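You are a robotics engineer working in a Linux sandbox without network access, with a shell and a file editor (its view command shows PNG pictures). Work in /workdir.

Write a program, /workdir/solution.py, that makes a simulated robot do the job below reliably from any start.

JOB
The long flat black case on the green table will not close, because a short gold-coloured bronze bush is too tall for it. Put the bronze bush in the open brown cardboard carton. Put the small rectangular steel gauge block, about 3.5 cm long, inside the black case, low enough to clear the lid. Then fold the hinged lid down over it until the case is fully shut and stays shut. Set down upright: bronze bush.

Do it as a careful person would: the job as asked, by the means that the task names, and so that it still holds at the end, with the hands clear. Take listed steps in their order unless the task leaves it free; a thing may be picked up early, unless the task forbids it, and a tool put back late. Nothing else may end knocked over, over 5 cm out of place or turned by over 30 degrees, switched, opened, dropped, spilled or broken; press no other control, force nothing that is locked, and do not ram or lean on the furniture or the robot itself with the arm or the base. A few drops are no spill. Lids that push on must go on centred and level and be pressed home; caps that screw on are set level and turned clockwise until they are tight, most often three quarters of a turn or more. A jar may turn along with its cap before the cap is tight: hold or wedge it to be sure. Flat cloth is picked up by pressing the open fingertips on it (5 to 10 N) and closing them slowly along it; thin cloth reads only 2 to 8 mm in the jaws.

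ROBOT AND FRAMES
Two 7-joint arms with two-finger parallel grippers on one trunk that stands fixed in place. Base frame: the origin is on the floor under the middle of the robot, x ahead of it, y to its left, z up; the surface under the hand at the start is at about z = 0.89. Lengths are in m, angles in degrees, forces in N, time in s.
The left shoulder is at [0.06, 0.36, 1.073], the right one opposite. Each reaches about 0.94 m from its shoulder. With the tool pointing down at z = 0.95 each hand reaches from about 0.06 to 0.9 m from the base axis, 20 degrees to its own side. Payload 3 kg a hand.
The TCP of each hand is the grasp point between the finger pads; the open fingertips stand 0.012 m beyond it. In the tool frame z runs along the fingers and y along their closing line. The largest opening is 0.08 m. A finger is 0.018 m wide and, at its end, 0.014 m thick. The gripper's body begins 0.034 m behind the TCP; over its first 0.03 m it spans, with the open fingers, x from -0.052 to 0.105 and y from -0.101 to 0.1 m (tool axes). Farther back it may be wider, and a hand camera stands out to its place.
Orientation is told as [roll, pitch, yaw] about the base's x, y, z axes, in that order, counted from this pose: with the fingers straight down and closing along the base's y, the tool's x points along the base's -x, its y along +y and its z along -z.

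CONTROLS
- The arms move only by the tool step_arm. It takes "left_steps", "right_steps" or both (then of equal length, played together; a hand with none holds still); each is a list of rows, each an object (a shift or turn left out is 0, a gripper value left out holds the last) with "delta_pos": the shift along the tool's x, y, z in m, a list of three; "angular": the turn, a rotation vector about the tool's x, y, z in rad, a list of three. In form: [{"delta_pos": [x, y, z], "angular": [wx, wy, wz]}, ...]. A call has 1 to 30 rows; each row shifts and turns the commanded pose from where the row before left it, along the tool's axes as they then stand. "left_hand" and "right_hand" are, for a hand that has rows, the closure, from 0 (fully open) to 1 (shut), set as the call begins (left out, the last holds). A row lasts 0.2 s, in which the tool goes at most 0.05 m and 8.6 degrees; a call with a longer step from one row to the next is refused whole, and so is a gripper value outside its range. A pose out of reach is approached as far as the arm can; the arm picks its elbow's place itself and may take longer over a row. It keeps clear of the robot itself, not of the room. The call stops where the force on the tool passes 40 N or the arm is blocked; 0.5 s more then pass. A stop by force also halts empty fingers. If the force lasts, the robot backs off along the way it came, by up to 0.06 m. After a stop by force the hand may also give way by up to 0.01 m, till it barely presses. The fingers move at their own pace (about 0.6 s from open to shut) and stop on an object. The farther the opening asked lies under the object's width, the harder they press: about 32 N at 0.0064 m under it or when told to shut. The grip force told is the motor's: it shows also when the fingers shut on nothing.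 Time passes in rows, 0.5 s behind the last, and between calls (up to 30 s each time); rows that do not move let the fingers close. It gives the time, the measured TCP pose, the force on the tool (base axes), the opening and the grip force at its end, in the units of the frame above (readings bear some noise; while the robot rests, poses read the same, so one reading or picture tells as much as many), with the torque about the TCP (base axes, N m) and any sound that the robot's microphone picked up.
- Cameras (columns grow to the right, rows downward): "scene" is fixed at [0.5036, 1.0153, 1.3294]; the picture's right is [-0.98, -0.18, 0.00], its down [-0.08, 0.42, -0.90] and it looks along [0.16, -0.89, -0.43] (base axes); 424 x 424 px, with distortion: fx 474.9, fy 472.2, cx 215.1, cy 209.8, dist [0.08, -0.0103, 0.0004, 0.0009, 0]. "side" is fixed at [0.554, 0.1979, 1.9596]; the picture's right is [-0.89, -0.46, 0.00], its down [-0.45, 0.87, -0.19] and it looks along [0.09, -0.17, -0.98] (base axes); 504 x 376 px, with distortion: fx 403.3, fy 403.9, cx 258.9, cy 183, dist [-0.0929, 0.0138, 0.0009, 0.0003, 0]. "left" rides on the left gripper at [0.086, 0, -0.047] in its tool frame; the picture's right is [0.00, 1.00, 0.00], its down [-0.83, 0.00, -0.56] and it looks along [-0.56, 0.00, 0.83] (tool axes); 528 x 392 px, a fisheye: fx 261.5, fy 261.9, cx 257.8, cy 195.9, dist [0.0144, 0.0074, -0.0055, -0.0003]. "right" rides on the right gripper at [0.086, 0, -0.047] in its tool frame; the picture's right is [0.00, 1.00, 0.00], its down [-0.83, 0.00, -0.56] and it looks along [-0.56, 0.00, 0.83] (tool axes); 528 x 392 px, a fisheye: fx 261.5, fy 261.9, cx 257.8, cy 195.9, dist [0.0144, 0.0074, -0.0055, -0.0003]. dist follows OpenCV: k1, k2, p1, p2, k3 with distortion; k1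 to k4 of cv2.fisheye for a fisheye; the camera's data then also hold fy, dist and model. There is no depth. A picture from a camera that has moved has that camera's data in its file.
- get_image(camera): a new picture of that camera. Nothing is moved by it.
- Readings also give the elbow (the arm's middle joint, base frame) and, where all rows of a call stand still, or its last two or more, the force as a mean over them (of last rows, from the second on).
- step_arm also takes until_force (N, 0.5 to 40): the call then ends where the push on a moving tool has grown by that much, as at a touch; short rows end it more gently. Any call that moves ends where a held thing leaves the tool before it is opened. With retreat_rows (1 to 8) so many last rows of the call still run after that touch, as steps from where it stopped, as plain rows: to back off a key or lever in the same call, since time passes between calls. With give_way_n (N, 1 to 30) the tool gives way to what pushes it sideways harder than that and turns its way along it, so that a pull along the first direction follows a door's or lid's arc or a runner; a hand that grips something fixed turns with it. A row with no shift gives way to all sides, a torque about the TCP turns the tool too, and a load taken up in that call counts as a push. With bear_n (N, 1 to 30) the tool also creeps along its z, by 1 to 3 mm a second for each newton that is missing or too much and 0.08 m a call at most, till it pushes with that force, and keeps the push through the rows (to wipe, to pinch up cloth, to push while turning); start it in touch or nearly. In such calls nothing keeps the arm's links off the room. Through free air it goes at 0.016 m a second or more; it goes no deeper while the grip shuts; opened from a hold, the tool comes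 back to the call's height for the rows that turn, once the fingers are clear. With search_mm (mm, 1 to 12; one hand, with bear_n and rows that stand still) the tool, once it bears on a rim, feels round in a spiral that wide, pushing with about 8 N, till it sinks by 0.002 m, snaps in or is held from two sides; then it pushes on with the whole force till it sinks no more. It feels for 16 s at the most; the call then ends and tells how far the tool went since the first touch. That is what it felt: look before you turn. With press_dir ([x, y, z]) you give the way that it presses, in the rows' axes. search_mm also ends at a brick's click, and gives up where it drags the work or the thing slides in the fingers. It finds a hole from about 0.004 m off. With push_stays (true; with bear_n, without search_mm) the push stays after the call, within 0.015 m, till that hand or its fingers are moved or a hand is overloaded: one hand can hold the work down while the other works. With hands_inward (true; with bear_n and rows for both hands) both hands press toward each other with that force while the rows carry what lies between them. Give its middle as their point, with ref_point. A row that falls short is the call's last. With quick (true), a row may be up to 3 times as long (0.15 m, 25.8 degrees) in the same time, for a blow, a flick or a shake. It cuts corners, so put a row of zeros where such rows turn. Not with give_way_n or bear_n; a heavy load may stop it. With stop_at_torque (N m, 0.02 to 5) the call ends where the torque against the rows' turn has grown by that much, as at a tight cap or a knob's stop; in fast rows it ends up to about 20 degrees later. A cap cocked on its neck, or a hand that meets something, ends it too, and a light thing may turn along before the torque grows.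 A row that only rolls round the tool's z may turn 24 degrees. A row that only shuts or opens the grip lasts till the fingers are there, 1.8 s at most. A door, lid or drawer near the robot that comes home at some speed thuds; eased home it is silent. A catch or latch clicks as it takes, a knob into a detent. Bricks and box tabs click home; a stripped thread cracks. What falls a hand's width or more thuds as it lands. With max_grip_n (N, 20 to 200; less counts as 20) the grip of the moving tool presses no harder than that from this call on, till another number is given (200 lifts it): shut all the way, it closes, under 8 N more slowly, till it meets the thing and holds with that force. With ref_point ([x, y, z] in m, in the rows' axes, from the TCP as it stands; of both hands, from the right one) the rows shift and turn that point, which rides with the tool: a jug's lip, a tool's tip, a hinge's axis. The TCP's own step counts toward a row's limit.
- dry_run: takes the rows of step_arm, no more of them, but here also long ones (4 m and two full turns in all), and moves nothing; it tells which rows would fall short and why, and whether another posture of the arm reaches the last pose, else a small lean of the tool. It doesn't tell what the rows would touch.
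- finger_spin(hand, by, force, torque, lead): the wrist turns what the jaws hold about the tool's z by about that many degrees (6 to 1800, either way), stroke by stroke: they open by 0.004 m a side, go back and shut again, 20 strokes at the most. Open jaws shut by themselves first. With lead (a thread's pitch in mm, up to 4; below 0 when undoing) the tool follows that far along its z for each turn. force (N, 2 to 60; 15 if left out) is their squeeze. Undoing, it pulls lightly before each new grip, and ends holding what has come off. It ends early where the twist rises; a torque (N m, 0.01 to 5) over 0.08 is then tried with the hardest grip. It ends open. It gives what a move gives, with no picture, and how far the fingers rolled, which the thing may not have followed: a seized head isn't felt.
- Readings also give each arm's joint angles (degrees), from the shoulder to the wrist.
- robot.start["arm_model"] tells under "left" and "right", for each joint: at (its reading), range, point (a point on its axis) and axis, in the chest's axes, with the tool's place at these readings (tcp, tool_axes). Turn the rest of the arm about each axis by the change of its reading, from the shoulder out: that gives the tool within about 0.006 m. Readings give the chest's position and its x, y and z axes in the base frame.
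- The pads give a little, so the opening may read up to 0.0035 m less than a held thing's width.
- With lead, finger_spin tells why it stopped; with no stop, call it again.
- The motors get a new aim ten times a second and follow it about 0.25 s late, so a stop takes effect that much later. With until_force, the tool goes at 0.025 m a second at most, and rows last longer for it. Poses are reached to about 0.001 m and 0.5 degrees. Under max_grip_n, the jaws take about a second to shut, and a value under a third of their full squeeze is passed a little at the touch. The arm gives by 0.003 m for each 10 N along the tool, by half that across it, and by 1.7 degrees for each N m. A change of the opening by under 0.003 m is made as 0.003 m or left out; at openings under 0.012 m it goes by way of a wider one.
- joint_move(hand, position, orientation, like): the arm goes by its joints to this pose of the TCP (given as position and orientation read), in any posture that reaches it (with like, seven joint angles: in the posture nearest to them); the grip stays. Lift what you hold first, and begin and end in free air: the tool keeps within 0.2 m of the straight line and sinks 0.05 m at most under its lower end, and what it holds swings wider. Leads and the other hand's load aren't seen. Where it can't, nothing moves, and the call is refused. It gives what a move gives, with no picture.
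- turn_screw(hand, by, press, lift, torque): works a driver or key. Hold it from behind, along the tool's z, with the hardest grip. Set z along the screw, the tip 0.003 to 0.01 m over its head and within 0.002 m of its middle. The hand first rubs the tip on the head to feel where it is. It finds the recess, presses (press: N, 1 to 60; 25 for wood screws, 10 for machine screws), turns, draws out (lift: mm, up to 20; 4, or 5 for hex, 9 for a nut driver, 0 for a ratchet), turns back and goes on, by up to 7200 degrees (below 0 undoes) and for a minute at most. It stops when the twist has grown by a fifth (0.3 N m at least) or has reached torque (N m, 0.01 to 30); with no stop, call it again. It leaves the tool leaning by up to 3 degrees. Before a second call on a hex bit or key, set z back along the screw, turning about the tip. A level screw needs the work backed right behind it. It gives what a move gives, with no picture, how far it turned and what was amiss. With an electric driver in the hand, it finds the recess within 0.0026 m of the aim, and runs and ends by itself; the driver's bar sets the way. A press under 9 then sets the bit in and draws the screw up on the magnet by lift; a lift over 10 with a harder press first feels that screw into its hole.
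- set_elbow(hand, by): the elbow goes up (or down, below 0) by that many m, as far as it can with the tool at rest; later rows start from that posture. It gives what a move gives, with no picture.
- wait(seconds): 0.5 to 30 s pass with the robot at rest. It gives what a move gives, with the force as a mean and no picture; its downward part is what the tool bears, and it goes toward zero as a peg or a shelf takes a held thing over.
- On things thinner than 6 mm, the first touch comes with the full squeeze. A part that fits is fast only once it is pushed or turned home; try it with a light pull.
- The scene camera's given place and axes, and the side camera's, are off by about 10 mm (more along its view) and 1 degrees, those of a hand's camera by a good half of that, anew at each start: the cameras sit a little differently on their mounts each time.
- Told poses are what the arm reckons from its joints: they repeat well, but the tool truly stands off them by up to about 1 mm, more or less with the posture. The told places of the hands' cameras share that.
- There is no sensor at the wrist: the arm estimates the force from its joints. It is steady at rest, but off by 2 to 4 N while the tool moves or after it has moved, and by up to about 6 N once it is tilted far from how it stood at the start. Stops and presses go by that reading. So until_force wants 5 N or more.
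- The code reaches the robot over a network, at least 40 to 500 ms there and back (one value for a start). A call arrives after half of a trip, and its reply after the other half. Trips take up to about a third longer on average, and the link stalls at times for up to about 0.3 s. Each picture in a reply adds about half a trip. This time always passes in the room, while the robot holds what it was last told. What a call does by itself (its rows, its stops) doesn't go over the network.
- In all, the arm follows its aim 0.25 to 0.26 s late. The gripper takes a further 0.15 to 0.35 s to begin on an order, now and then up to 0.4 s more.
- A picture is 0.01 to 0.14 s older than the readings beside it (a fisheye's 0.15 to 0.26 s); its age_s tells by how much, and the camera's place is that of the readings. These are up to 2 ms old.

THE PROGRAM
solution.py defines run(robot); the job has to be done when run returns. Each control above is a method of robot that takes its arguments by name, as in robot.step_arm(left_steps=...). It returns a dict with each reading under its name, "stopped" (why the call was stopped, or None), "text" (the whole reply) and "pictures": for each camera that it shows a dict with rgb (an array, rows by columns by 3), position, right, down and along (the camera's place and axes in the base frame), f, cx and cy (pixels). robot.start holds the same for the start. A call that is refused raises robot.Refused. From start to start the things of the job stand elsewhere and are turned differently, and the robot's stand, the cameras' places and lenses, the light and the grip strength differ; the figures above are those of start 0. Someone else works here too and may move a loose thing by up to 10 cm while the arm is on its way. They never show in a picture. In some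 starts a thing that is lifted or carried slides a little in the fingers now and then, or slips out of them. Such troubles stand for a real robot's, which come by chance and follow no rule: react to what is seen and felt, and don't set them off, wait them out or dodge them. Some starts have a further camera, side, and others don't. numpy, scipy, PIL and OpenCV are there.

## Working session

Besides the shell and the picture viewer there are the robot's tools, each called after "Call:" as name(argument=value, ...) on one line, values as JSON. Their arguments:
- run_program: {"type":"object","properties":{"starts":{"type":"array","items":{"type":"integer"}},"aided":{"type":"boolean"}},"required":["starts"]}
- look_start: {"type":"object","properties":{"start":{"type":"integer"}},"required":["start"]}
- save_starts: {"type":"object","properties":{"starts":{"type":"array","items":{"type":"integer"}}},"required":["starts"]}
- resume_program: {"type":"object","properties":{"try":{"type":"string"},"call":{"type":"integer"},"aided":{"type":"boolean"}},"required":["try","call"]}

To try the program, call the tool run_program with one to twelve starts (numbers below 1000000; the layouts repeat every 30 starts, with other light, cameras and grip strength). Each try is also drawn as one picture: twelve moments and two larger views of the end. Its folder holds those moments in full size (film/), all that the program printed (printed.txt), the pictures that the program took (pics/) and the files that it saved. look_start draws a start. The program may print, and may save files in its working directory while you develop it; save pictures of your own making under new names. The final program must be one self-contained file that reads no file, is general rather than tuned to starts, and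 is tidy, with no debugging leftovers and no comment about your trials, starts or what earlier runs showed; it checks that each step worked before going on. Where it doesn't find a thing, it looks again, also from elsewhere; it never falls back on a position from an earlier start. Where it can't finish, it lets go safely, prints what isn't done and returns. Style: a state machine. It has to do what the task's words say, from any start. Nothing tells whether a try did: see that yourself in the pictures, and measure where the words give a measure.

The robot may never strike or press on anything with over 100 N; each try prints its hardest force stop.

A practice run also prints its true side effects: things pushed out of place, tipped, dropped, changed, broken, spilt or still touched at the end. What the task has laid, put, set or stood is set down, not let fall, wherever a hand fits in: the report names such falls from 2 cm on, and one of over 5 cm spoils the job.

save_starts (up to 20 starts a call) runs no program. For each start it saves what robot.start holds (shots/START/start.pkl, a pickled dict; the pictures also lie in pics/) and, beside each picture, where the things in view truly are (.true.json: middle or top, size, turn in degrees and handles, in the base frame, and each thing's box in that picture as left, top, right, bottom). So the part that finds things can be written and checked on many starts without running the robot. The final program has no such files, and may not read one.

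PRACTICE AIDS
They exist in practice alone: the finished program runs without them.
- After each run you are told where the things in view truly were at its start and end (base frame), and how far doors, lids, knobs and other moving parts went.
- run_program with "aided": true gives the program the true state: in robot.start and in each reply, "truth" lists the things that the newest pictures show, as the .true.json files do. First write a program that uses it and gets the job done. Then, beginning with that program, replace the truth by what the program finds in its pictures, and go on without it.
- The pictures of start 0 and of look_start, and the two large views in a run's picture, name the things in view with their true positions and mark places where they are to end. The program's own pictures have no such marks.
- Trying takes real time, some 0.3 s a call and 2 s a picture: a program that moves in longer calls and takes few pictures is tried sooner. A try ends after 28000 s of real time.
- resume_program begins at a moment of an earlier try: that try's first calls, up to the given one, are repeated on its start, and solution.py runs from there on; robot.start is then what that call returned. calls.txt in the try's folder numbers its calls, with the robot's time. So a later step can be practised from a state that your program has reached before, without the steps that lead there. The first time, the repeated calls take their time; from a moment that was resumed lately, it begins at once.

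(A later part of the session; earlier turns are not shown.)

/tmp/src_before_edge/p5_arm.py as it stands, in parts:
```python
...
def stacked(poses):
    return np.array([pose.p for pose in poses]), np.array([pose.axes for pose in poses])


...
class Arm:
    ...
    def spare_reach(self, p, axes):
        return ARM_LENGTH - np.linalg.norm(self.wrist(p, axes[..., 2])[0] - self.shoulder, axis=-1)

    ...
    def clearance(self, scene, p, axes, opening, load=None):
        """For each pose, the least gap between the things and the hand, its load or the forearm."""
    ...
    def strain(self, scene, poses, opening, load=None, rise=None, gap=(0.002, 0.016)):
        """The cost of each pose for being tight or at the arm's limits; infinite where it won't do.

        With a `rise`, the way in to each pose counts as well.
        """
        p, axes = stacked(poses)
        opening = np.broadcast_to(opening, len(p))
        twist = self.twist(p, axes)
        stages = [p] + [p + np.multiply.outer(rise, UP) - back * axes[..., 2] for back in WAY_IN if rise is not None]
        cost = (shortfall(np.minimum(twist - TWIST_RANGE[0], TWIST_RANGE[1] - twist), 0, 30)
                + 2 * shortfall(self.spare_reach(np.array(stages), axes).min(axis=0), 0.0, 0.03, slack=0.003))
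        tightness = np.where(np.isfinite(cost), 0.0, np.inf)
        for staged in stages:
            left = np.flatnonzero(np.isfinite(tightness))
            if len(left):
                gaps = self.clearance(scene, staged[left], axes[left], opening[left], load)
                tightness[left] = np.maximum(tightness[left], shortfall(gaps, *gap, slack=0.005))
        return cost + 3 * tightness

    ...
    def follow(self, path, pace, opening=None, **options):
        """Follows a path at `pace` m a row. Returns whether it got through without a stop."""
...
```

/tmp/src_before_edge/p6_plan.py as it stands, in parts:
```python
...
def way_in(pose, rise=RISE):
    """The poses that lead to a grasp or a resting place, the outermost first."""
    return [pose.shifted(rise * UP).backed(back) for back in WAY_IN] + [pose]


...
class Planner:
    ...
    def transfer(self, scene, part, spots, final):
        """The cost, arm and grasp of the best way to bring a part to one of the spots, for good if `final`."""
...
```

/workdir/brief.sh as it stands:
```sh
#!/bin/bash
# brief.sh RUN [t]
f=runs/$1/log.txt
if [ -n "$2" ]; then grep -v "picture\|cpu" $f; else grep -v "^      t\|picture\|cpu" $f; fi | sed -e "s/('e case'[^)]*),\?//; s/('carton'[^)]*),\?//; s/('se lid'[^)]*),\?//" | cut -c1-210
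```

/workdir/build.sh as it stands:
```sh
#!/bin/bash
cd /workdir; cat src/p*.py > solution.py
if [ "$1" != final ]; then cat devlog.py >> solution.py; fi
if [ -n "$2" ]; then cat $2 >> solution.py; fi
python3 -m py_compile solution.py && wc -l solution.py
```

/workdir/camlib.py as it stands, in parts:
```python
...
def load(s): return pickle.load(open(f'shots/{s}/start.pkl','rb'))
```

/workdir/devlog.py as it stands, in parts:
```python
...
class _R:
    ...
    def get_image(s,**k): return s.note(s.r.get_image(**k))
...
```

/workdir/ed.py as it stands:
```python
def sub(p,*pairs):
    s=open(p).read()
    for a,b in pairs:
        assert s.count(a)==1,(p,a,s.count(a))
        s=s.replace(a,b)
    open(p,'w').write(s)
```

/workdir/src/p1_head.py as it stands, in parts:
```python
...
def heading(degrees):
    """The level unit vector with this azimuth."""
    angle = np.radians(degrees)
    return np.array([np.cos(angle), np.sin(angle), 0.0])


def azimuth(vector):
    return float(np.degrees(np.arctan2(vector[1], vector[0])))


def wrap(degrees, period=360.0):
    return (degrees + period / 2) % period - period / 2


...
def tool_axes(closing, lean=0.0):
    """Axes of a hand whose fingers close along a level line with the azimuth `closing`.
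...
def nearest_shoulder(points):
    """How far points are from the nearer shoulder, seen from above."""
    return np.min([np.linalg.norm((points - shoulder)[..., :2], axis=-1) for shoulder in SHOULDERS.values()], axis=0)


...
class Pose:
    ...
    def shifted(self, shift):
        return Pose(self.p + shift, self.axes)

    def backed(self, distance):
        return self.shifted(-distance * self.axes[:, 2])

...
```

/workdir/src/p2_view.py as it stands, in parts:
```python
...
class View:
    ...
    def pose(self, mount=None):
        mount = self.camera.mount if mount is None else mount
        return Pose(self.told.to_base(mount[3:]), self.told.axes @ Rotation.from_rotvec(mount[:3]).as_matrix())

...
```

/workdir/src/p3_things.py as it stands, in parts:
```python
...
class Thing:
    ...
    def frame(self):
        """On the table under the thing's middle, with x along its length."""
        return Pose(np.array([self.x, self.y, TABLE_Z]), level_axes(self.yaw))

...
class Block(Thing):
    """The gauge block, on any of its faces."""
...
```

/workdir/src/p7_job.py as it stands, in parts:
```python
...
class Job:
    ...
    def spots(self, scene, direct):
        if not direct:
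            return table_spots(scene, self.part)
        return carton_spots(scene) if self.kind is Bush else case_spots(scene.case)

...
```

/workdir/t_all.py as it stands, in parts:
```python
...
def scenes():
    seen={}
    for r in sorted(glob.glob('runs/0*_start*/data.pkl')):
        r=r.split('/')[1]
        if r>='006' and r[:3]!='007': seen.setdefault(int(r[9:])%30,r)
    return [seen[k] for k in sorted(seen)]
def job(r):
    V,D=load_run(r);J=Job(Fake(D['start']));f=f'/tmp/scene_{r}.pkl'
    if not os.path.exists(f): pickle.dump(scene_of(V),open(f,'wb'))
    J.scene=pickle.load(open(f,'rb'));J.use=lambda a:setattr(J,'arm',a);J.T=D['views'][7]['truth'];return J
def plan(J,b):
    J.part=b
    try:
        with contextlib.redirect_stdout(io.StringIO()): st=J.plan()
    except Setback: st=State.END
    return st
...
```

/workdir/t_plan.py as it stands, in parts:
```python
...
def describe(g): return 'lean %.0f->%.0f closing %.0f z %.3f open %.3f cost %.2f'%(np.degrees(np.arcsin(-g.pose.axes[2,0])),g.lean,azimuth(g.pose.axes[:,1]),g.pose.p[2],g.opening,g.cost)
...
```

View /workdir/runs/030_start1152/film.png

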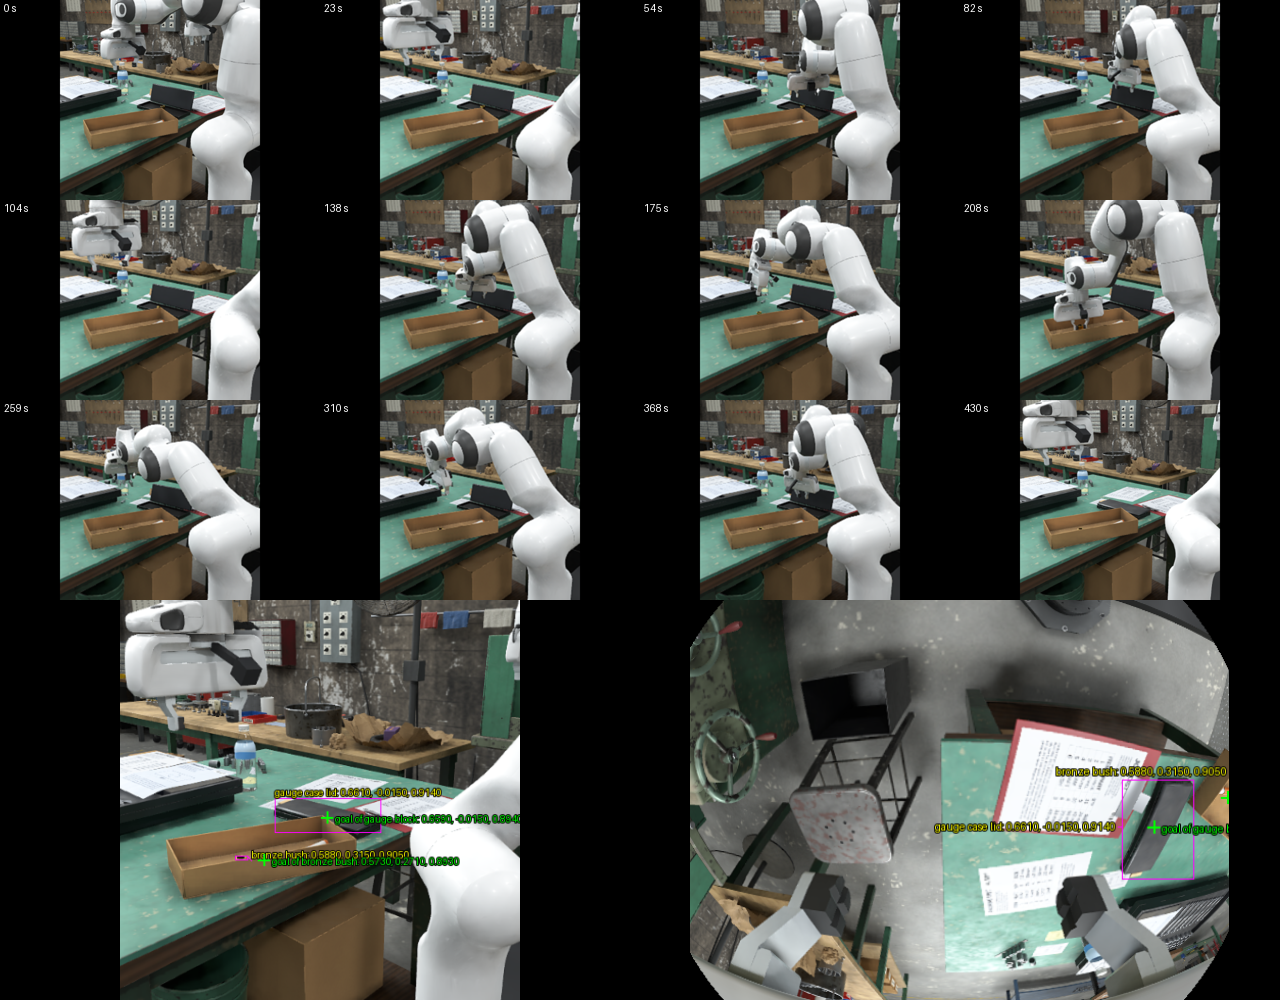

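```bash
cd /workdir && cp solution.py /tmp/solution_final_v2.py && md5sum solution.py && ./build.sh && sed -n 86,100p runs/030_start1152/calls.txt
```

```text
a9a6fc0429b2d9cada260ed79d0fae33  solution.py
2012 solution.py
86 249.7 s step_arm
87 251.8 s step_arm
88 259.1 s step_arm
89 260.0 s step_arm
90 260.2 s get_image
91 263.5 s step_arm
92 263.8 s get_image
93 277.0 s step_arm
94 278.5 s step_arm
95 278.7 s get_image
96 282.2 s step_arm
97 283.8 s step_arm
98 286.1 s step_arm
99 292.0 s step_arm
100 292.2 s get_image
```

Call:
run_program(starts=[1152], aided=true)

```text
start 1152: the program ran to its end; ended at 489 s after 172 calls; force stops 0; side effects: none; picture: runs/031_start1152/film.png
truly, at the start (base frame, m): bronze bush middle [0.659, -0.015, 0.906], turned 90.0 degrees; parts carton top [0.573, 0.271, 0.893], turned 68.0 degrees; gauge block middle [0.924, 0.032, 0.897], turned -160.0 degrees; gauge case top [0.659, -0.015, 0.894], turned 93.0 degrees; gauge case lid middle [0.664, -0.084, 0.955], turned to 105.0 degrees (shut 0.0, open 105.0); open parts carton middle [0.573, 0.271, 0.92], turned 68.0 degrees; marker pen middle [0.541, 0.176, 0.902], turned 91.0 degrees; job list sheet middle [0.559, -0.275, 0.893], its own corners [[0.441, -0.4, 0.893], [0.65, -0.42, 0.893], [0.677, -0.151, 0.893], [0.468, -0.131, 0.893]], 100% lying open; red clipboard middle [0.559, -0.263, 0.896], turned 84.0 degrees; red clipboard clip middle [0.573, -0.132, 0.901], turned to -0.0 degrees (shut 0.0, open 28.0); packing list sheet middle [0.86, -0.292, 0.89], its own corners [[0.943, -0.135, 0.89], [0.73, -0.173, 0.891], [0.778, -0.448, 0.89], [0.991, -0.41, 0.89]], 100% lying open; black gauge case middle [0.659, -0.015, 0.899], turned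 93.0 degrees
truly, at the end (base frame, m): bronze bush middle [0.564, 0.326, 0.905], turned -169.0 degrees; parts carton top [0.573, 0.271, 0.893], turned 68.0 degrees; gauge block middle [0.659, -0.017, 0.898], turned 108.0 degrees; gauge case top [0.659, -0.015, 0.894], turned 93.0 degrees; gauge case lid middle [0.66, -0.015, 0.914], turned to -0.0 degrees (shut 0.0, open 105.0)
truly, parts that move: gauge case lid turns from 0 (shut) to 105 (open) degrees: 105 at the start, -0 to 105 on the way, -0 at the end; red clipboard clip turns from 0 (shut) to 28 (open) degrees: -0 at the start, -0 to -0 on the way, -0 at the end
grasp: the bronze bush is no longer where it was
grasp: the part has slipped out of the fingers
set_down: the part has slipped out of the fingers
grasp the left forearm leant on something, up to 18 N
grasp: the hand was stopped on its way
recover: the part has slipped out of the fingers
grasp: the part has slipped out of the fingers
The job is done.
t 488.7 pictures 60 surveys 1
```

```bash
cd /workdir && ./brief.sh 031_start1152 t | awk '/step 1/{f=1} f' | grep -v "search \[" | cut -c1-250 | head -110; cat devlog.py
```

```text
SEARCH step 1
INSPECT step 1
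      t317.0 l 26 [0.8464, 0.0467, 1.0603] [0.0, -25.0, -9.9] F [-0.4, 0.0, 1.3] w 0.08 j7 12.3 el1.23  
      t320.6 l 12 [0.8565, 0.0715, 1.0599] [0.2, -25.4, -30.0] F [-0.2, 0.3, 0.4] w 0.08 j7 -13.6 el1.23  
    truth [('e bush', [0.564, 0.326, 0.905], -169.0, 0), (' block', [0.924, 0.032, 0.897], -160.0, 0),   ]
PLAN step 1
GRASP step 1
    grip left [0.9195 0.0321 0.9068] closing -91 lean -47->-47 open 0.058 skew 0 cost 5.69 direct False
      t332.6 l 30 [0.8788, 0.033, 0.9437] [0.1, 46.7, 178.9] F [-0.2, 1.0, 1.3] w 0.0581 j7 -122.2 el1.17  
    confirm Block[0.9175, 0.0313, 85.0, 0.89, 0.014] 0.07
      t336.5 l 6 [0.919, 0.0324, 0.9072] [-0.4, 46.9, 178.6] F [0.3, 1.5, 0.8] w 0.0581 j7 -137.1 el1.04  
      t338.8 l 2 [0.919, 0.0324, 0.9071] [-0.4, 46.9, 178.6] F [0.2, 1.7, 0.8] w 0.0343 j7 -137.2 el1.04  
      t340.0 l 8 [0.9195, 0.032, 0.9075] [0.1, 47.2, 179.0] F [0.0, 1.2, 0.7] w 0.0343 j7 -137.1 el1.04 stopped in row 3 (left hand): the arm was blocked; the commanded pose  
    LEANT the left forearm leant on something, up to 18 N
    !! Setback('the hand was stopped on its way')
RECOVER step 1
      t341.8 l 6 [0.8756, 0.0329, 0.9477] [0.2, 47.5, 179.0] F [0.6, 0.6, 1.6] w 0.0 j7 -120.3 el1.18 stopped in row 6 (left hand): the held thing left the tool; the comman 
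    !! Setback('the part has slipped out of the fingers')
RECOVER step 1
      t343.3 l 4 [0.8512, 0.0333, 0.9692] [0.2, 47.4, 179.1] F [0.6, 0.2, 1.6] w 0.0 j7 -116.6 el1.22  
INSPECT step 1
      t348.0 l 16 [0.8001, 0.0466, 1.0048] [0.1, 15.0, 169.9] F [-1.0, 1.0, -0.1] w 0.08 j7 -156.4 el1.24  
      t351.3 l 11 [0.7547, 0.0537, 0.9728] [0.1, 30.0, 170.1] F [0.0, 1.2, 1.4] w 0.08 j7 -140.7 el1.29  
    truth [('e bush', [0.564, 0.326, 0.905], -169.0, 0), (' block', [0.894, 0.032, 0.897], -162.0, 0),   ]
PLAN step 1
GRASP step 1
    grip left [0.8888 0.0305 0.907 ] closing -70 lean -40->-40 open 0.057 skew 0 cost 2.29 direct True
      t359.6 l 17 [0.8557, 0.0191, 0.9631] [-0.3, 40.1, -160.3] F [0.9, 0.7, 2.0] w 0.0569 j7 -109.1 el1.17  
    confirm Block[0.8933, 0.0312, 110.0, 0.89, 0.014] 0.81
      t363.8 l 6 [0.8886, 0.0309, 0.9078] [0.1, 40.0, -160.0] F [-0.7, 1.2, 0.9] w 0.0569 j7 -117.5 el1.06  
      t365.8 l 2 [0.8888, 0.031, 0.9081] [0.4, 40.1, -159.5] F [-1.3, 1.5, 3.0] w 0.0339 j7 -117.6 el1.06  
      t367.9 l 9 [0.8636, 0.0207, 0.9529] [0.0, 40.0, -160.0] F [1.2, 1.5, 0.6] w 0.0 j7 -112.9 el1.16 stopped in row 7 (left hand): the held thing left the tool; the comman 
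    !! Setback('the part has slipped out of the fingers')
RECOVER step 1
      t369.5 l 4 [0.8476, 0.0144, 0.9733] [0.0, 40.0, -160.0] F [-0.8, 0.1, -0.4] w 0.0 j7 -111.1 el1.19  
INSPECT step 1
      t374.1 l 16 [0.7871, 0.0345, 1.0348] [0.0, 15.1, 170.0] F [-0.9, 0.8, 1.0] w 0.08 j7 -158.3 el1.26  
      t377.4 l 11 [0.7296, 0.0446, 0.9996] [-0.2, 29.9, 170.0] F [-0.1, -0.1, 1.9] w 0.08 j7 -143.9 el1.32  
      t383.5 l 13 [0.7875, 0.0541, 0.9784] [0.4, 15.2, 150.0] F [-0.2, 1.0, 0.3] w 0.08 j7 -180.2 el1.25  
      t386.9 l 11 [0.7476, 0.0767, 0.9729] [-0.3, 29.8, 149.9] F [-0.4, 0.8, 1.2] w 0.08 j7 -177.9 el1.30  
      t390.4 l 12 [0.8104, 0.0412, 1.003] [0.2, 14.9, 149.8] F [-1.4, 0.4, 0.9] w 0.08 j7 -180.9 el1.22  
    truth [('e bush', [0.564, 0.326, 0.905], -169.0, 0), (' block', [0.854, 0.015, 0.895], -69.0, 90),   ]
PLAN step 1
GRASP step 1
    grip left [0.8509 0.0227 0.9067] closing 52 lean 25->25 open 0.061 skew 32 cost 2.29 direct True
      t402.2 l 30 [0.833, 0.0377, 0.9713] [0.1, -25.1, -38.0] F [-1.2, -0.5, 0.7] w 0.0608 j7 -25.0 el1.22  
      t403.5 l 3 [0.8329, 0.0376, 0.9714] [0.1, -25.1, -38.1] F [-1.3, -0.4, 0.6] w 0.0608 j7 -25.1 el1.22  
    confirm Block[0.8536, 0.0152, 110.0, 0.89, 0.009] 0.55
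      t407.6 l 6 [0.8507, 0.022, 0.9068] [0.1, -25.1, -38.1] F [-0.9, -0.2, 1.1] w 0.0608 j7 -24.1 el1.16  
      t409.4 l 2 [0.8508, 0.0221, 0.9065] [0.1, -25.1, -37.7] F [-0.6, -0.1, 1.4] w 0.0133 j7 -23.7 el1.16  
      t411.9 l 9 [0.8326, 0.0372, 0.9713] [0.1, -25.1, -38.2] F [-0.2, 1.2, -0.6] w 0.0129 j7 -24.8 el1.22  
CARRY step 1
      t415.9 l 16 [0.6569, 0.0129, 0.9766] [-0.2, -25.1, -85.6] F [-0.6, 0.9, -0.6] w 0.0129 j7 -75.9 el1.32  
SET_DOWN step 1
      t419.3 l 4 [0.6587, -0.0098, 0.9258] [-0.2, -25.1, -85.6] F [-1.1, 0.8, 1.5] w 0.0129 j7 -75.7 el1.30  
      t423.0 l 15 [0.6599, -0.0098, 0.9107] [0.3, -24.8, -85.8] F [0.5, -0.3, 0.2] w 0.0129 j7 -76.1 el1.29 stopped in row 15 (left hand): the force on the tool changed by as muc 
      t424.7 l 2 [0.6589, -0.0099, 0.9107] [0.3, -24.9, -85.8] F [0.8, -0.2, 0.4] w 0.0612 j7 -76.1 el1.29  
      t427.3 l 9 [0.6574, 0.013, 0.9755] [-0.4, -24.8, -85.4] F [-0.9, 0.8, 0.1] w 0.0612 j7 -75.2 el1.32  
INSPECT step 1
      t430.9 l 12 [0.6557, -0.0275, 1.04] [0.1, 0.1, -90.2] F [-0.3, 0.1, 0.6] w 0.08 j7 -55.1 el1.30  
      t437.4 l 26 [0.6148, 0.0073, 1.0205] [0.0, 0.2, 150.1] F [-0.6, 1.9, 0.3] w 0.08 j7 -170.5 el1.33  
    truth [('e bush', [0.564, 0.326, 0.905], -169.0, 0), (' block', [0.659, -0.017, 0.898], 93.0, 90),   ]
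SHUT_LID step 2
      t447.8 l 30 [0.4364, 0.4016, 1.1996] [-0.1, -0.2, -52.4] F [-0.5, 1.9, 0.0] w 0.08 j7 -63.9 el1.38  
      t451.6 l 15 [0.3872, 0.5125, 1.2496] [0.0, 0.0, -0.1] F [0.1, 0.8, -0.1] w 0.08 j7 -28.9 el1.38  
      t459.1 r 30 [0.6635, -0.1327, 1.0497] [-0.1, 0.1, 94.5] F [-1.6, 0.5, 0.9] w 0.0 j7 -70.5 el1.35  
      t469.8 r 24 [0.653, 0.002, 0.9501] [0.0, 0.1, 94.0] F [-1.8, 0.4, 2.1] w 0.0 j7 -56.6 el1.29  
      t471.3 r 4 [0.6533, 0.0026, 0.9376] [-0.1, 0.0, 94.0] F [-1.9, 1.1, 4.8] w 0.0 j7 -56.4 el1.29  
      t472.5 r 2 [0.6534, 0.0026, 0.9365] [-0.1, 0.0, 94.0] F [-3.2, 0.1, 8.1] w 0.0 j7 -56.4 el1.29  
      t473.6 r 2 [0.6534, 0.0033, 0.9333] [-0.1, -0.1, 94.0] F [-3.6, 0.1, 8.0] w 0.0 j7 -56.3 el1.29  click
      t475.7 r 7 [0.6539, 0.0013, 1.0069] [0.0, 0.0, 94.0] F [-1.3, 0.6, 1.1] w 0.0 j7 -57.3 el1.31  
CHECK_LID step 2
      t479.8 r 13 [0.6273, 0.0575, 1.0967] [0.0, 15.0, 110.2] F [-1.2, 0.7, 1.8] w 0.08 j7 -63.8 el1.29  
    truth [('e bush', [0.564, 0.326, 0.905], -169.0, 0), (' block', [0.659, -0.017, 0.898], 108.0, 90),   ]
END step 3
      t487.0 r 30 [0.3956, -0.4903, 1.2459] [-0.4, -0.1, 5.3] F [-1.0, 1.1, 1.4] w 0.08 j7 -21.1 el1.38  
      t488.7 r 5 [0.3863, -0.5113, 1.252] [-0.2, 0.3, -0.1] F [-1.5, 1.1, 1.2] w 0.08 j7 -18.8 el1.38  


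# ---- dev
import pickle,time
_LOG=[];_out=open('log.txt','w');_T={};_t=[0]
def _p(*a): print(*a,file=_out,flush=True)
class _R:
    def __init__(s,r): s.r=r;s.start=r.start;s.Refused=r.Refused;s.note(r.start)
    def note(s,x):
        for t in x.get('truth') or []: _T[t['name']]=t
        return x
    def get_image(s,**k): return s.note(s.r.get_image(**k))
    def step_arm(s,**k):
        x=s.r.step_arm(**k);h='left' if 'left_steps' in k else 'right';_t[0]=x['t']
        _p('      t%.1f'%x['t'],h[0],len(k[h+'_steps']),x[h+'_position'],x[h+'_orientation'],'F',x[h+'_ft_force'],'w',x[h+'_gripper_width'],'j7',x[h+'_joint angles'][6],'el%.2f'%x[h+'_elbow'][2],(x['stopped'] or '')[:70],x.get('heard',''))
        for l in x['text'].splitlines():
            if 'leant' in l: _p('    LEANT',l);print(_S[0],l)
        return x
_view=Arm.view
def _v(self,pic):
    _LOG.append(dict(side=self.side,pic=pic,p=self.pose.p,axes=self.pose.axes,opening=self.opening,load=self.load,truth=dict(_T),state=_S[0],step=_J[0].step if _J else 0))
    _p('    picture',len(_LOG)-1);return _view(self,pic)
Arm.view=_v;_S=['start'];_J=[]
def _d(q): return 'None' if q is None else type(q).__name__+str([round(float(v),4) for v in q.__dict__.values()])
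_search=Scene.search
def _s(self,kind,views,near=None):
    f=_search(self,kind,views,near);_p('    search',[(_d(q),round(s,2)) for q,s in f[:3]]);return f
Scene.search=_s
def _wrap(name):
    f=getattr(Job,name)
    def g(self):
        _S[0]=name;_p(name.upper(),'step',self.step);t=time.process_time()
        if name=='grasp':
            G=self.grip;_p('    grip',self.arm.side,G.pose.p.round(4),'closing %.0f lean %.0f->%.0f open %.3f skew %.0f cost %.2f direct %s'%(azimuth(G.pose.axes[:,1]),np.degrees(np.arcsin(-G.pose.axes[2,0])),G.lean,G.opening,G.held.yaw-self.part.yaw,G.cost,self.direct))
        try: r=f(self)
        except Exception as e: _p('    !!',repr(e));raise
        if name=='survey': _p('   ',_d(self.scene.case),_d(self.scene.carton))
        if name in('inspect','check_lid','survey','swing_lid'): _p('    truth',[(n[-6:],t.get('now',t['centre']),t.get('yaw'),t.get('tilt')) for n,t in _T.items() if n in('bronze bush','gauge block','gauge case lid','black gauge case','open parts carton')])
        _p('    cpu %.1f'%(time.process_time()-t));return r
    setattr(Job,name,g)
for _s_ in State: _wrap(_s_.value)
_fit=fit_part
def fit_part(g,v,i,any_posture=True):
    r=_fit(g,v,i,any_posture)
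    if not any_posture: _p('    confirm',_d(r[0]),round(r[1],2))
    return r
def run(robot):
    J=Job(_R(robot));_J.append(J)
    try: J.run()
    finally:
        J.end()
        print('t',_t[0],'pictures',len(_LOG),'surveys',J.surveys)
        pickle.dump(dict(views=_LOG,mounts={a.side:a.camera.mount for a in J.arms},start={k:v for k,v in robot.start.items() if k!='pictures'}),open('data.pkl','wb'))
```

```bash
cd /workdir && sed -n 74,90p runs/030_start1152/calls.txt | tr '\n' ';'; echo; for i in 082 084 090; do python3 -c "
import json;d=json.load(open('runs/030_start1152/pics/${i}_left.json'));print('$i',d['position'],d['along'])"; done; ls runs/030_start1152/film
```

```text
74 218.4 s step_arm;75 218.6 s get_image;76 222.3 s step_arm;77 222.5 s get_image;78 229.5 s step_arm;79 229.7 s get_image;80 233.1 s step_arm;81 233.3 s get_image;82 243.5 s step_arm;83 245.2 s step_arm;84 245.4 s get_image;85 248.6 s step_arm;86 249.7 s step_arm;87 251.8 s step_arm;88 259.1 s step_arm;89 260.0 s step_arm;90 260.2 s get_image;
082 [0.7362, 0.2008, 0.9738] [0.626, -0.3627, -0.6903]
084 [0.7607, 0.2543, 1.04] [-0.0017, -0.4078, -0.9131]
090 [0.5281, 0.3429, 1.0424] [0.3765, -0.1737, -0.91]
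00_0s.png
01_23s.png
02_54s.png
03_82s.png
04_104s.png
05_138s.png
06_175s.png
07_208s.png
08_259s.png
09_310s.png
10_368s.png
11_430s.png
```

```bash
cd /workdir && python3 - <<'E'
import glob,json
r='runs/030_start1152'
calls=[l.split() for l in open(r+'/calls.txt')]
g=[c for c in calls if c[-1]=='get_image'];pics=[f for f in sorted(glob.glob(r+'/pics/*.json')) if '/000_' not in f]
print(len(g),len(pics))
for c,f in zip(g,pics):
    d=json.load(open(f))
    if 70<int(c[0])<125: print(c[0],c[1],f.split('/')[-1],d['position'],d['along'])
E
cat exp_base.py | head -30
```

```text
43 43
75 218.6 097_left.json [0.5549, 0.3332, 1.0674] [0.4904, -0.2763, -0.8266]
77 222.5 100_left.json [0.6388, 0.2846, 1.0934] [0.0606, -0.0352, -0.9975]
79 229.7 102_left.json [0.7707, 0.1211, 1.0663] [0.7426, -0.4326, -0.5112]
81 233.3 104_left.json [0.7508, 0.0639, 1.0658] [0.8456, -0.1506, -0.5122]
84 245.4 108_left.json [0.9025, 0.0317, 1.0395] [0.2227, 0.0007, -0.9749]
90 260.2 115_left.json [0.7714, 0.1189, 1.0655] [0.7414, -0.432, -0.5135]
92 263.8 117_left.json [0.751, 0.0625, 1.0668] [0.8447, -0.1474, -0.5145]
95 278.7 121_left.json [0.9018, 0.0319, 1.0386] [0.2259, -0.0061, -0.9742]
100 292.2 127_left.json [0.7518, 0.16, 1.0534] [0.0758, 0.2074, -0.9753]
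106 307.0 133_left.json [0.7581, 0.1735, 1.0718] [-0.1115, -0.3093, -0.9443]
108 310.6 136_left.json [0.785, 0.2469, 1.0562] [-0.2504, -0.6731, -0.696]
110 319.5 138_left.json [0.8611, 0.1813, 1.0063] [-0.6884, -0.007, -0.7253]
116 332.1 145_left.json [0.757, 0.1831, 1.0724] [-0.3241, 0.0529, -0.9446]
118 335.8 147_left.json [0.834, 0.1683, 1.0564] [-0.7082, 0.1298, -0.6939]
120 343.9 149_left.json [0.8612, 0.1799, 1.0066] [-0.6884, 0.0028, -0.7254]
import numpy as np, cv2, pickle, time
from scipy.spatial.transform import Rotation as Rot
R0=np.diag([-1.,1,-1])
def rpy2R(o): return Rot.from_euler('xyz',o,degrees=True).as_matrix()@R0
def ori(yaw,lean=0,toward=0):
    # hand body leans toward azimuth `toward`
    a=np.radians(toward)
    return Rot.from_rotvec(np.radians(lean)*np.array([-np.sin(a),np.cos(a),0])).as_matrix()@Rot.from_euler('z',yaw,degrees=True).as_matrix()@R0
class B:
    def __init__(s,robot):
        s.r=robot; s.last=robot.start; s.n=0; s.cmd={h:s.pose(h) for h in ('left','right')}
    def pose(s,h): return np.array(s.last[h+'_position']),rpy2R(s.last[h+'_orientation'])
    def rows(s,h,way,step=0.045,ang=8):
        p,R=s.cmd[h];out=[]
        for q,Q in way:
            q=np.array(q,float)
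            rv=Rot.from_matrix(R.T@Q).as_rotvec()
            n=int(max(1,np.ceil(np.linalg.norm(q-p)/step),np.ceil(np.degrees(np.linalg.norm(rv))/ang)))
            d=(q-p)/n
            for i in range(n):
                out.append(dict(delta_pos=(R.T@d).tolist(),angular=(rv/n).tolist()))
                R=R@Rot.from_rotvec(rv/n).as_matrix()
            p=q
        return out
    def go(s,h,way,step=0.045,ang=8,grip=None,**kw):
        rows=s.rows(h,way,step,ang)
        for i in range(0,len(rows),30):
            a={h+'_steps':rows[i:i+30]}
            if grip is not None: a[h+'_hand']=grip
            s.last=s.r.step_arm(**a,**kw)
```

```bash
cd /workdir && cat > solution.py <<'E'
def run(robot):
    s = robot.start
    print(s["text"][:1500])
    for k in ("scene", "side"):
        robot.get_image(camera=k)
E
```

```text
(no output)
```

Call:
resume_program(try="030_start1152", call=85, aided=true)

```text
start 1152: the program ran to its end; ended at 249 s after 2 calls; force stops 1, the hardest at 56 N; side effects: none; picture: runs/032_start1152/film.png
truly, at the start (base frame, m): bronze bush middle [0.659, -0.015, 0.906], turned 90.0 degrees; parts carton top [0.573, 0.271, 0.893], turned 68.0 degrees; gauge block middle [0.924, 0.032, 0.897], turned -160.0 degrees; gauge case top [0.659, -0.015, 0.894], turned 93.0 degrees; gauge case lid middle [0.664, -0.084, 0.955], turned to 105.0 degrees (shut 0.0, open 105.0); open parts carton middle [0.573, 0.271, 0.92], turned 68.0 degrees; marker pen middle [0.541, 0.176, 0.902], turned 91.0 degrees; job list sheet middle [0.559, -0.275, 0.893], its own corners [[0.441, -0.4, 0.893], [0.65, -0.42, 0.893], [0.677, -0.151, 0.893], [0.468, -0.131, 0.893]], 100% lying open; red clipboard middle [0.559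, -0.263, 0.896], turned 84.0 degrees; red clipboard clip middle [0.573, -0.132, 0.901], turned to -0.0 degrees (shut 0.0, open 28.0); packing list sheet middle [0.86, -0.292, 0.89], its own corners [[0.943, -0.135, 0.89], [0.73, -0.173, 0.891], [0.778, -0.448, 0.89], [0.991, -0.41, 0.89]], 100% lying open; black gauge case middle [0.659, -0.015, 0.899], turned 93.0 degrees
truly, at the end (base frame, m): bronze bush middle [0.588, 0.315, 0.905], turned -15.0 degrees; parts carton top [0.573, 0.271, 0.893], turned 68.0 degrees; gauge block middle [0.924, 0.032, 0.897], turned -160.0 degrees; gauge case top [0.659, -0.015, 0.894], turned 93.0 degrees; gauge case lid middle [0.664, -0.083, 0.955], turned to 105.0 degrees (shut 0.0, open 105.0); stores slip middle [0.859, -0.048, 0.89], its own corners [[0.912, -0.096, 0.89], [0.896, 0.013, 0.89], [0.807, 0.0, 0.89], [0.823, -0.109, 0.89]], 100% lying open; water bottle middle [1.051, -0.071, 0.991], turned 90.0 degrees; drawing sheet middle [1.085, 0.17, 0.975], its own corners [[1.198, 0.305, 0.966], [0.982, 0.312, 0.962], [0.972, 0.034, 0.976], [1.188, 0.027, 0.977]], 100% lying open; lid middle [1.051, -0.071, 1.09], turned 90.0 degrees; black gauge case middle [0.659, -0.015, 0.899], turned 93.0 degrees; foam tray insert middle [1.17, 0.158, 0.965], turned 89.0 degrees; yellow note middle [1.16, -0.119, 0.891], its own corners [[1.2, -0.172, 0.89], [1.194, -0.062, 0.891], [1.119, -0.066, 0.89], [1.125, -0.176, 0.89]], 100% lying open; packing list sheet middle [0.86, -0.292, 0.89], its own corners [[0.943, -0.135, 0.89], [0.73, -0.173, 0.891], [0.778, -0.448, 0.89], [0.991, -0.41, 0.89]], 100% lying open; chrome wrench middle [1.099, 0.357, 0.959], turned -180.0 degrees; red clipboard clip middle [0.573, -0.132, 0.901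], turned to -0.0 degrees (shut 0.0, open 28.0); steel socket middle [1.191, -0.259, 0.906], turned 90.0 degrees
truly, parts that move: gauge case lid turns from 0 (shut) to 105 (open) degrees: 105 at the start, 105 to 105 on the way, 105 at the end; red clipboard clip turns from 0 (shut) to 28 (open) degrees: -0 at the start, -0 to -0 on the way, -0 at the end
t: 248.6
left_position: [0.9189, 0.0389, 0.9046]
left_orientation: [-0.2, 46.3, 179.3]
left_ft_force: [-0.3, 0.1, 2.1]
left_torque: [-0.31, 0.2, 0.07]
left_gripper_width: 0.0581
left_grasp_force: 0.0
left_joint angles: [15.9, 79.4, 17.2, 30.7, -52.1, 32.4, -132.7]
left_elbow: [0.3662, 0.2469, 1.0539]
right_position: [0.3852, -0.5123, 1.2493]
right_orientation: [0.0, -0.2, 0.1]
right_ft_force: [-0.8, 0.4, 0.7]
right_torque: [0.0, -0.2, -0.08]
right_gripper_width: 0.08
right_grasp_force: 0.0
right_joint angles: [-22.1, -35.2, -2.1, 126.0, -1.2, 89.0, -23.9]
right_elbow: [-0.0479, -0.3201, 1.3791]
left joints allow a turn about the tool's z of: [70.0, -260.0]
chest position: [0.0001, -0.0001, 1.073]
chest axes: [[1.0, 0.0, 0.0], [0.0, 1.0, 0.0], [0.0, 0.0, 1.0]]
stops so far: 1, the hardest at 56 N
stopped in row 5 (left hand): the force on the tool passed its limit at 56 N (the readings are from after the stop); the commanded pose is now the measured one
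```

```bash
cd /workdir && cat > exp8.py <<'E'

def run(robot):
    arm = Arm(robot, "left")
    last = {}
    step = robot.step_arm
    class R:
        start = robot.start
        def step_arm(s, **k):
            last["r"] = step(**k); return last["r"]
    arm.robot = R()
    def tell(goal):
        r = last["r"]
        print("spare %.4f" % arm.spare_reach(goal.p, goal.axes), "err", ((arm.pose.p - goal.p) * 1e3).round(1), r["left_joint angles"], "el", r["left_elbow"][2], "t", r["t"], (r["stopped"] or "")[:40], [l for l in r["text"].splitlines() if "leant" in l])
    for closing, lean in ((-91, -47), (-105, -47)):
        print("closing", closing, "lean", lean)
        g = Pose(np.array([0.9195, 0.032, 0.9068 + 0.016]), tool_axes(closing, lean))
        arm.follow([g.backed(0.06)], 0.012)
        for shift in (0.05, 0.035, 0.025, 0.02, 0.015, 0.012, 0.009, 0.006, 0.004, 0.002, 0.0):
            goal = g.shifted(-shift * heading(closing + 90))
            arm.follow([goal], 0.003); tell(goal)
        arm.follow([g.shifted(-0.05 * heading(closing + 90))], 0.003); tell(arm.pose)
E
cat src/p*.py exp8.py > solution.py
```

```text
(no output)
```

Call:
resume_program(try="030_start1152", call=83, aided=true)

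```text
start 1152: the program ran to its end; ended at 287 s after 26 calls; force stops 0; side effects: none; picture: runs/033_start1152/film.png
truly, at the start (base frame, m): bronze bush middle [0.659, -0.015, 0.906], turned 90.0 degrees; parts carton top [0.573, 0.271, 0.893], turned 68.0 degrees; gauge block middle [0.924, 0.032, 0.897], turned -160.0 degrees; gauge case top [0.659, -0.015, 0.894], turned 93.0 degrees; gauge case lid middle [0.664, -0.084, 0.955], turned to 105.0 degrees (shut 0.0, open 105.0); open parts carton middle [0.573, 0.271, 0.92], turned 68.0 degrees; marker pen middle [0.541, 0.176, 0.902], turned 91.0 degrees; job list sheet middle [0.559, -0.275, 0.893], its own corners [[0.441, -0.4, 0.893], [0.65, -0.42, 0.893], [0.677, -0.151, 0.893], [0.468, -0.131, 0.893]], 100% lying open; red clipboard middle [0.559, -0.263, 0.896], turned 84.0 degrees; red clipboard clip middle [0.573, -0.132, 0.901], turned to -0.0 degrees (shut 0.0, open 28.0); packing list sheet middle [0.86, -0.292, 0.89], its own corners [[0.943, -0.135, 0.89], [0.73, -0.173, 0.891], [0.778, -0.448, 0.89], [0.991, -0.41, 0.89]], 100% lying open; black gauge case middle [0.659, -0.015, 0.899], turned 93.0 degrees
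truly, at the end (base frame, m): bronze bush middle [0.588, 0.315, 0.905], turned -15.0 degrees; parts carton top [0.573, 0.271, 0.893], turned 68.0 degrees; gauge block middle [0.924, 0.032, 0.897], turned -160.0 degrees; gauge case top [0.659, -0.015, 0.894], turned 93.0 degrees; gauge case lid middle [0.664, -0.083, 0.955], turned to 105.0 degrees (shut 0.0, open 105.0); stores slip middle [0.859, -0.048, 0.89], its own corners [[0.912, -0.096, 0.89], [0.896, 0.013, 0.89], [0.807, 0.0, 0.89], [0.823, -0.109, 0.89]], 100% lying open; water bottle middle [1.051, -0.071, 0.991], turned 90.0 degrees; black gauge case middle [0.659, -0.015, 0.899], turned 93.0 degrees; drawing sheet middle [1.097, 0.169, 0.975], its own corners [[1.207, 0.306, 0.966], [0.991, 0.309, 0.962], [0.987, 0.031, 0.976], [1.203, 0.028, 0.977]], 100% lying open; lid middle [1.051, -0.071, 1.09], turned 90.0 degrees; foam tray insert middle [1.185, 0.158, 0.965], turned 90.0 degrees; yellow note middle [1.16, -0.119, 0.891], its own corners [[1.2, -0.172, 0.89], [1.194, -0.062, 0.891], [1.119, -0.066, 0.89], [1.125, -0.176, 0.89]], 100% lying open; packing list sheet middle [0.86, -0.292, 0.89], its own corners [[0.943, -0.135, 0.89], [0.73, -0.173, 0.891], [0.778, -0.448, 0.89], [0.991, -0.41, 0.89]], 100% lying open; red clipboard clip middle [0.573, -0.132, 0.901], turned to -0.0 degrees (shut 0.0, open 28.0); marker pen middle [0.54, 0.177, 0.902], turned 91.0 degrees; open parts carton middle [0.573, 0.271, 0.92], turned 68.0 degrees
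truly, parts that move: gauge case lid turns from 0 (shut) to 105 (open) degrees: 105 at the start, 105 to 105 on the way, 105 at the end; red clipboard clip turns from 0 (shut) to 28 (open) degrees: -0 at the start, -0 to -0 on the way, -0 at the end
 -0.6] [11.8, 59.3, 15.7, 63.2, -67.2, 24.6, -112.0] el 1.1659 t 250.0  []
spare 0.0351 err [ 0.1 -0.   1. ] [11.9, 62.8, 17.1, 57.2, -64.8, 26.6, -116.1] el 1.147 t 251.7  []
spare 0.0259 err [ 0.5  0.2 -0.4] [12.3, 66.0, 17.7, 52.2, -63.5, 27.9, -119.0] el 1.1302 t 253.2  []
spare 0.0213 err [-0.2 -0.3  0.9] [12.5, 67.5, 18.3, 49.5, -62.6, 28.6, -120.8] el 1.1221 t 254.4  []
spare 0.0166 err [-0.5  0.7 -1.3] [12.7, 69.3, 18.8, 46.7, -61.8, 29.2, -122.5] el 1.1108 t 255.5  []
spare 0.0139 err [ 0.4 -0.4  0.8] [12.9, 70.8, 19.6, 44.1, -60.7, 29.7, -124.1] el 1.103 t 256.7  []
spare 0.0111 err [-0.6  0.1 -0.3] [13.0, 71.9, 19.9, 42.4, -60.3, 30.2, -125.9] el 1.098 t 257.6  []
spare 0.0083 err [ 0.3 -0.3  0.1] [13.8, 74.2, 20.4, 38.2, -59.2, 31.7, -127.8] el 1.0841 t 258.8  []
spare 0.0065 err [-0.5 -0.6 -0.4] [14.0, 75.4, 21.1, 36.3, -58.2, 32.4, -129.1] el 1.078 t 259.7  []
spare 0.0046 err [-1.  -0.8 -0.9] [14.7, 76.8, 20.9, 33.8, -58.0, 33.1, -129.7] el 1.0698 t 260.6  []
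spare 0.0028 err [-0.2 -1.2 -1.5] [16.0, 80.7, 22.0, 26.9, -55.6, 34.7, -133.9] el 1.048 t 261.7  []
spare 0.0489 err [0. 0. 0.] [9.9, 59.3, 18.7, 63.2, -70.2, 25.8, -111.7] el 1.1669 t 265.9  []
closing -105 lean -47
spare 0.0566 err [ 0.3 -0.2  2.9] [3.0, 60.5, 24.4, 66.1, -67.2, 15.7, -129.0] el 1.1631 t 270.9  ['the left forearm leant on something, up to 8 N']
spare 0.0418 err [-0.9  0.1 -2.5] [3.5, 64.7, 26.7, 60.1, -64.3, 18.7, -134.7] el 1.141 t 272.7  ['the left forearm leant on something, up to 8 N']
spare 0.0319 err [ 0.3 -0.3 -0. ] [4.2, 67.7, 28.2, 55.1, -62.2, 20.4, -137.9] el 1.126 t 274.2  []
spare 0.0270 err [0.5 0.9 0.3] [4.5, 69.2, 28.9, 52.7, -61.5, 20.9, -140.2] el 1.1181 t 275.3  []
spare 0.0221 err [-0.5 -0.1 -0.3] [5.2, 70.8, 29.5, 50.0, -60.6, 21.8, -142.0] el 1.1091 t 276.4  []
spare 0.0191 err [-0.5 -0.4 -0.7] [5.6, 71.9, 29.9, 48.0, -60.0, 22.5, -143.1] el 1.1031 t 277.6  []
spare 0.0161 err [-0.3 -1.  -0.6] [6.3, 73.3, 30.3, 45.5, -59.3, 23.4, -144.0] el 1.096 t 278.7  []
spare 0.0132 err [-0.9 -1.1 -0.5] [6.8, 74.3, 30.8, 43.7, -58.6, 24.1, -145.3] el 1.0899 t 279.8  []
spare 0.0112 err [-0.2 -0.9 -0.7] [7.2, 75.8, 31.8, 41.2, -57.7, 25.0, -148.2] el 1.082 t 280.7  []
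spare 0.0092 err [-0.3 -0.9 -0.1] [7.6, 76.7, 32.0, 39.6, -57.3, 25.0, -148.6] el 1.077 t 281.7  []
spare 0.0072 err [ 0.6  0.7 -0.5] [8.5, 78.3, 32.5, 36.5, -56.3, 26.5, -150.5] el 1.069 t 282.6  []
spare 0.0569 err [0. 0. 0.] [2.7, 60.4, 24.4, 66.3, -65.8, 15.8, -130.9] el 1.1639 t 286.7  []
```

```bash
cd /workdir && cat > t_reach.py <<'E'
from t_all import *
if len(sys.argv)>1:
    J=job('031_start1152');a=J.arms[1];S=J.scene
    for closing,shifts in ((-91,(.05,.035,.02,0)),(-105,(.05,.035,.025,0))):
        g=Pose(np.array([0.9195,0.032,0.9228]),tool_axes(closing,-47))
        print(closing,[round(float(a.clearance(S,*stacked([g.shifted(-s*heading(closing+90))]),0.058)[0]),4) for s in shifts])
for r in scenes()+['031_start1152']:
    J=job(r);J.step=1;t=J.T['gauge block'];b=Block(*t['centre'][:2],t['yaw']+90)
    if nearest_shoulder(b.frame.p)<0.84: continue
    st=plan(J,b);S=J.wanted;c,a,g=J.planner.transfer(S,b,J.spots(S,J.direct),J.direct)
    W=way_in(g.pose,g.rise);p,A=stacked(W)
    print(int(r[9:])%30,st.name,a.side,'lid %.0f direct %d total %.1f'%(S.case.lid,J.direct,c),describe(g),'skew %.0f'%wrap(azimuth(g.pose.axes[:,1])-b.yaw-90*(g.widths[0]<0.02),180),'w %.0f'%(g.widths[0]*1e3+8),'spare %.4f gap %.4f'%(a.spare_reach(p,A).min(),a.clearance(S,p,A,g.opening).min()))
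E
python3 t_reach.py 1; cp src/p5_arm.py /tmp/p5_v2.py; python3 - <<'E'
from ed import sub
sub('src/p5_arm.py',("self.spare_reach(np.array(stages), axes).min(axis=0), 0.0, 0.03, slack=0.003))","self.spare_reach(np.array(stages), axes).min(axis=0), 0.005, 0.03, slack=0.008))"))
E
echo; python3 t_reach.py
```

```text
-91 [0.005, 0.0068, 0.0094, -0.0015]
-105 [0.0164, 0.0125, 0.0058, -0.0126]
0 GRASP left lid 105 direct 1 total 2.3 lean -28->-28 closing -95 z 0.907 open 0.045 cost 1.03 skew 16 w 9 spare 0.0385 gap 0.0079
3 GRASP left lid 105 direct 1 total 5.3 lean -47->-47 closing -63 z 0.907 open 0.057 cost 2.59 skew 0 w 35 spare 0.0234 gap 0.0053
4 GRASP left lid 105 direct 1 total 2.0 lean -35->-35 closing -67 z 0.907 open 0.057 cost 1.30 skew 0 w 35 spare 0.0297 gap 0.0118
12 GRASP left lid 105 direct 0 total 10.7 lean -47->-47 closing -91 z 0.907 open 0.058 cost 5.69 skew -21 w 35 spare 0.0008 gap 0.0037
16 GRASP right lid 105 direct 1 total 6.2 lean -47->-47 closing -25 z 0.907 open 0.062 cost 4.07 skew 40 w 9 spare 0.0319 gap 0.0102
18 TURN_CARTON left lid 105 direct 1 total 5.0 lean -40->-40 closing -100 z 0.907 open 0.062 cost 3.77 skew 40 w 9 spare 0.0193 gap 0.0103
21 GRASP left lid 105 direct 1 total 3.3 lean -35->-35 closing -93 z 0.907 open 0.057 cost 2.10 skew 0 w 35 spare 0.0379 gap 0.0091
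12 GRASP left lid 105 direct 0 total 10.6 lean -47->-47 closing -91 z 0.907 open 0.058 cost 5.69 skew -21 w 35 spare 0.0008 gap 0.0040

0 GRASP left lid 105 direct 1 total 2.3 lean -28->-28 closing -95 z 0.907 open 0.045 cost 1.03 skew 16 w 9 spare 0.0385 gap 0.0079
3 GRASP left lid 105 direct 1 total 5.3 lean -47->-47 closing -63 z 0.907 open 0.057 cost 2.59 skew 0 w 35 spare 0.0234 gap 0.0053
4 GRASP left lid 105 direct 1 total 2.0 lean -35->-35 closing -67 z 0.907 open 0.057 cost 1.30 skew 0 w 35 spare 0.0297 gap 0.0118
12 GRASP left lid 105 direct 0 total 19.2 lean -47->-47 closing -91 z 0.907 open 0.058 cost 5.69 skew -21 w 35 spare 0.0008 gap 0.0037
16 GRASP right lid 105 direct 1 total 6.2 lean -47->-47 closing -25 z 0.907 open 0.062 cost 4.07 skew 40 w 9 spare 0.0319 gap 0.0102
18 TURN_CARTON left lid 105 direct 1 total 5.1 lean -40->-40 closing -100 z 0.907 open 0.062 cost 3.77 skew 40 w 9 spare 0.0193 gap 0.0103
21 GRASP left lid 105 direct 1 total 3.3 lean -35->-35 closing -93 z 0.907 open 0.057 cost 2.10 skew 0 w 35 spare 0.0379 gap 0.0091
12 GRASP left lid 105 direct 0 total 19.1 lean -47->-47 closing -91 z 0.907 open 0.058 cost 5.69 skew -21 w 35 spare 0.0008 gap 0.0040
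```

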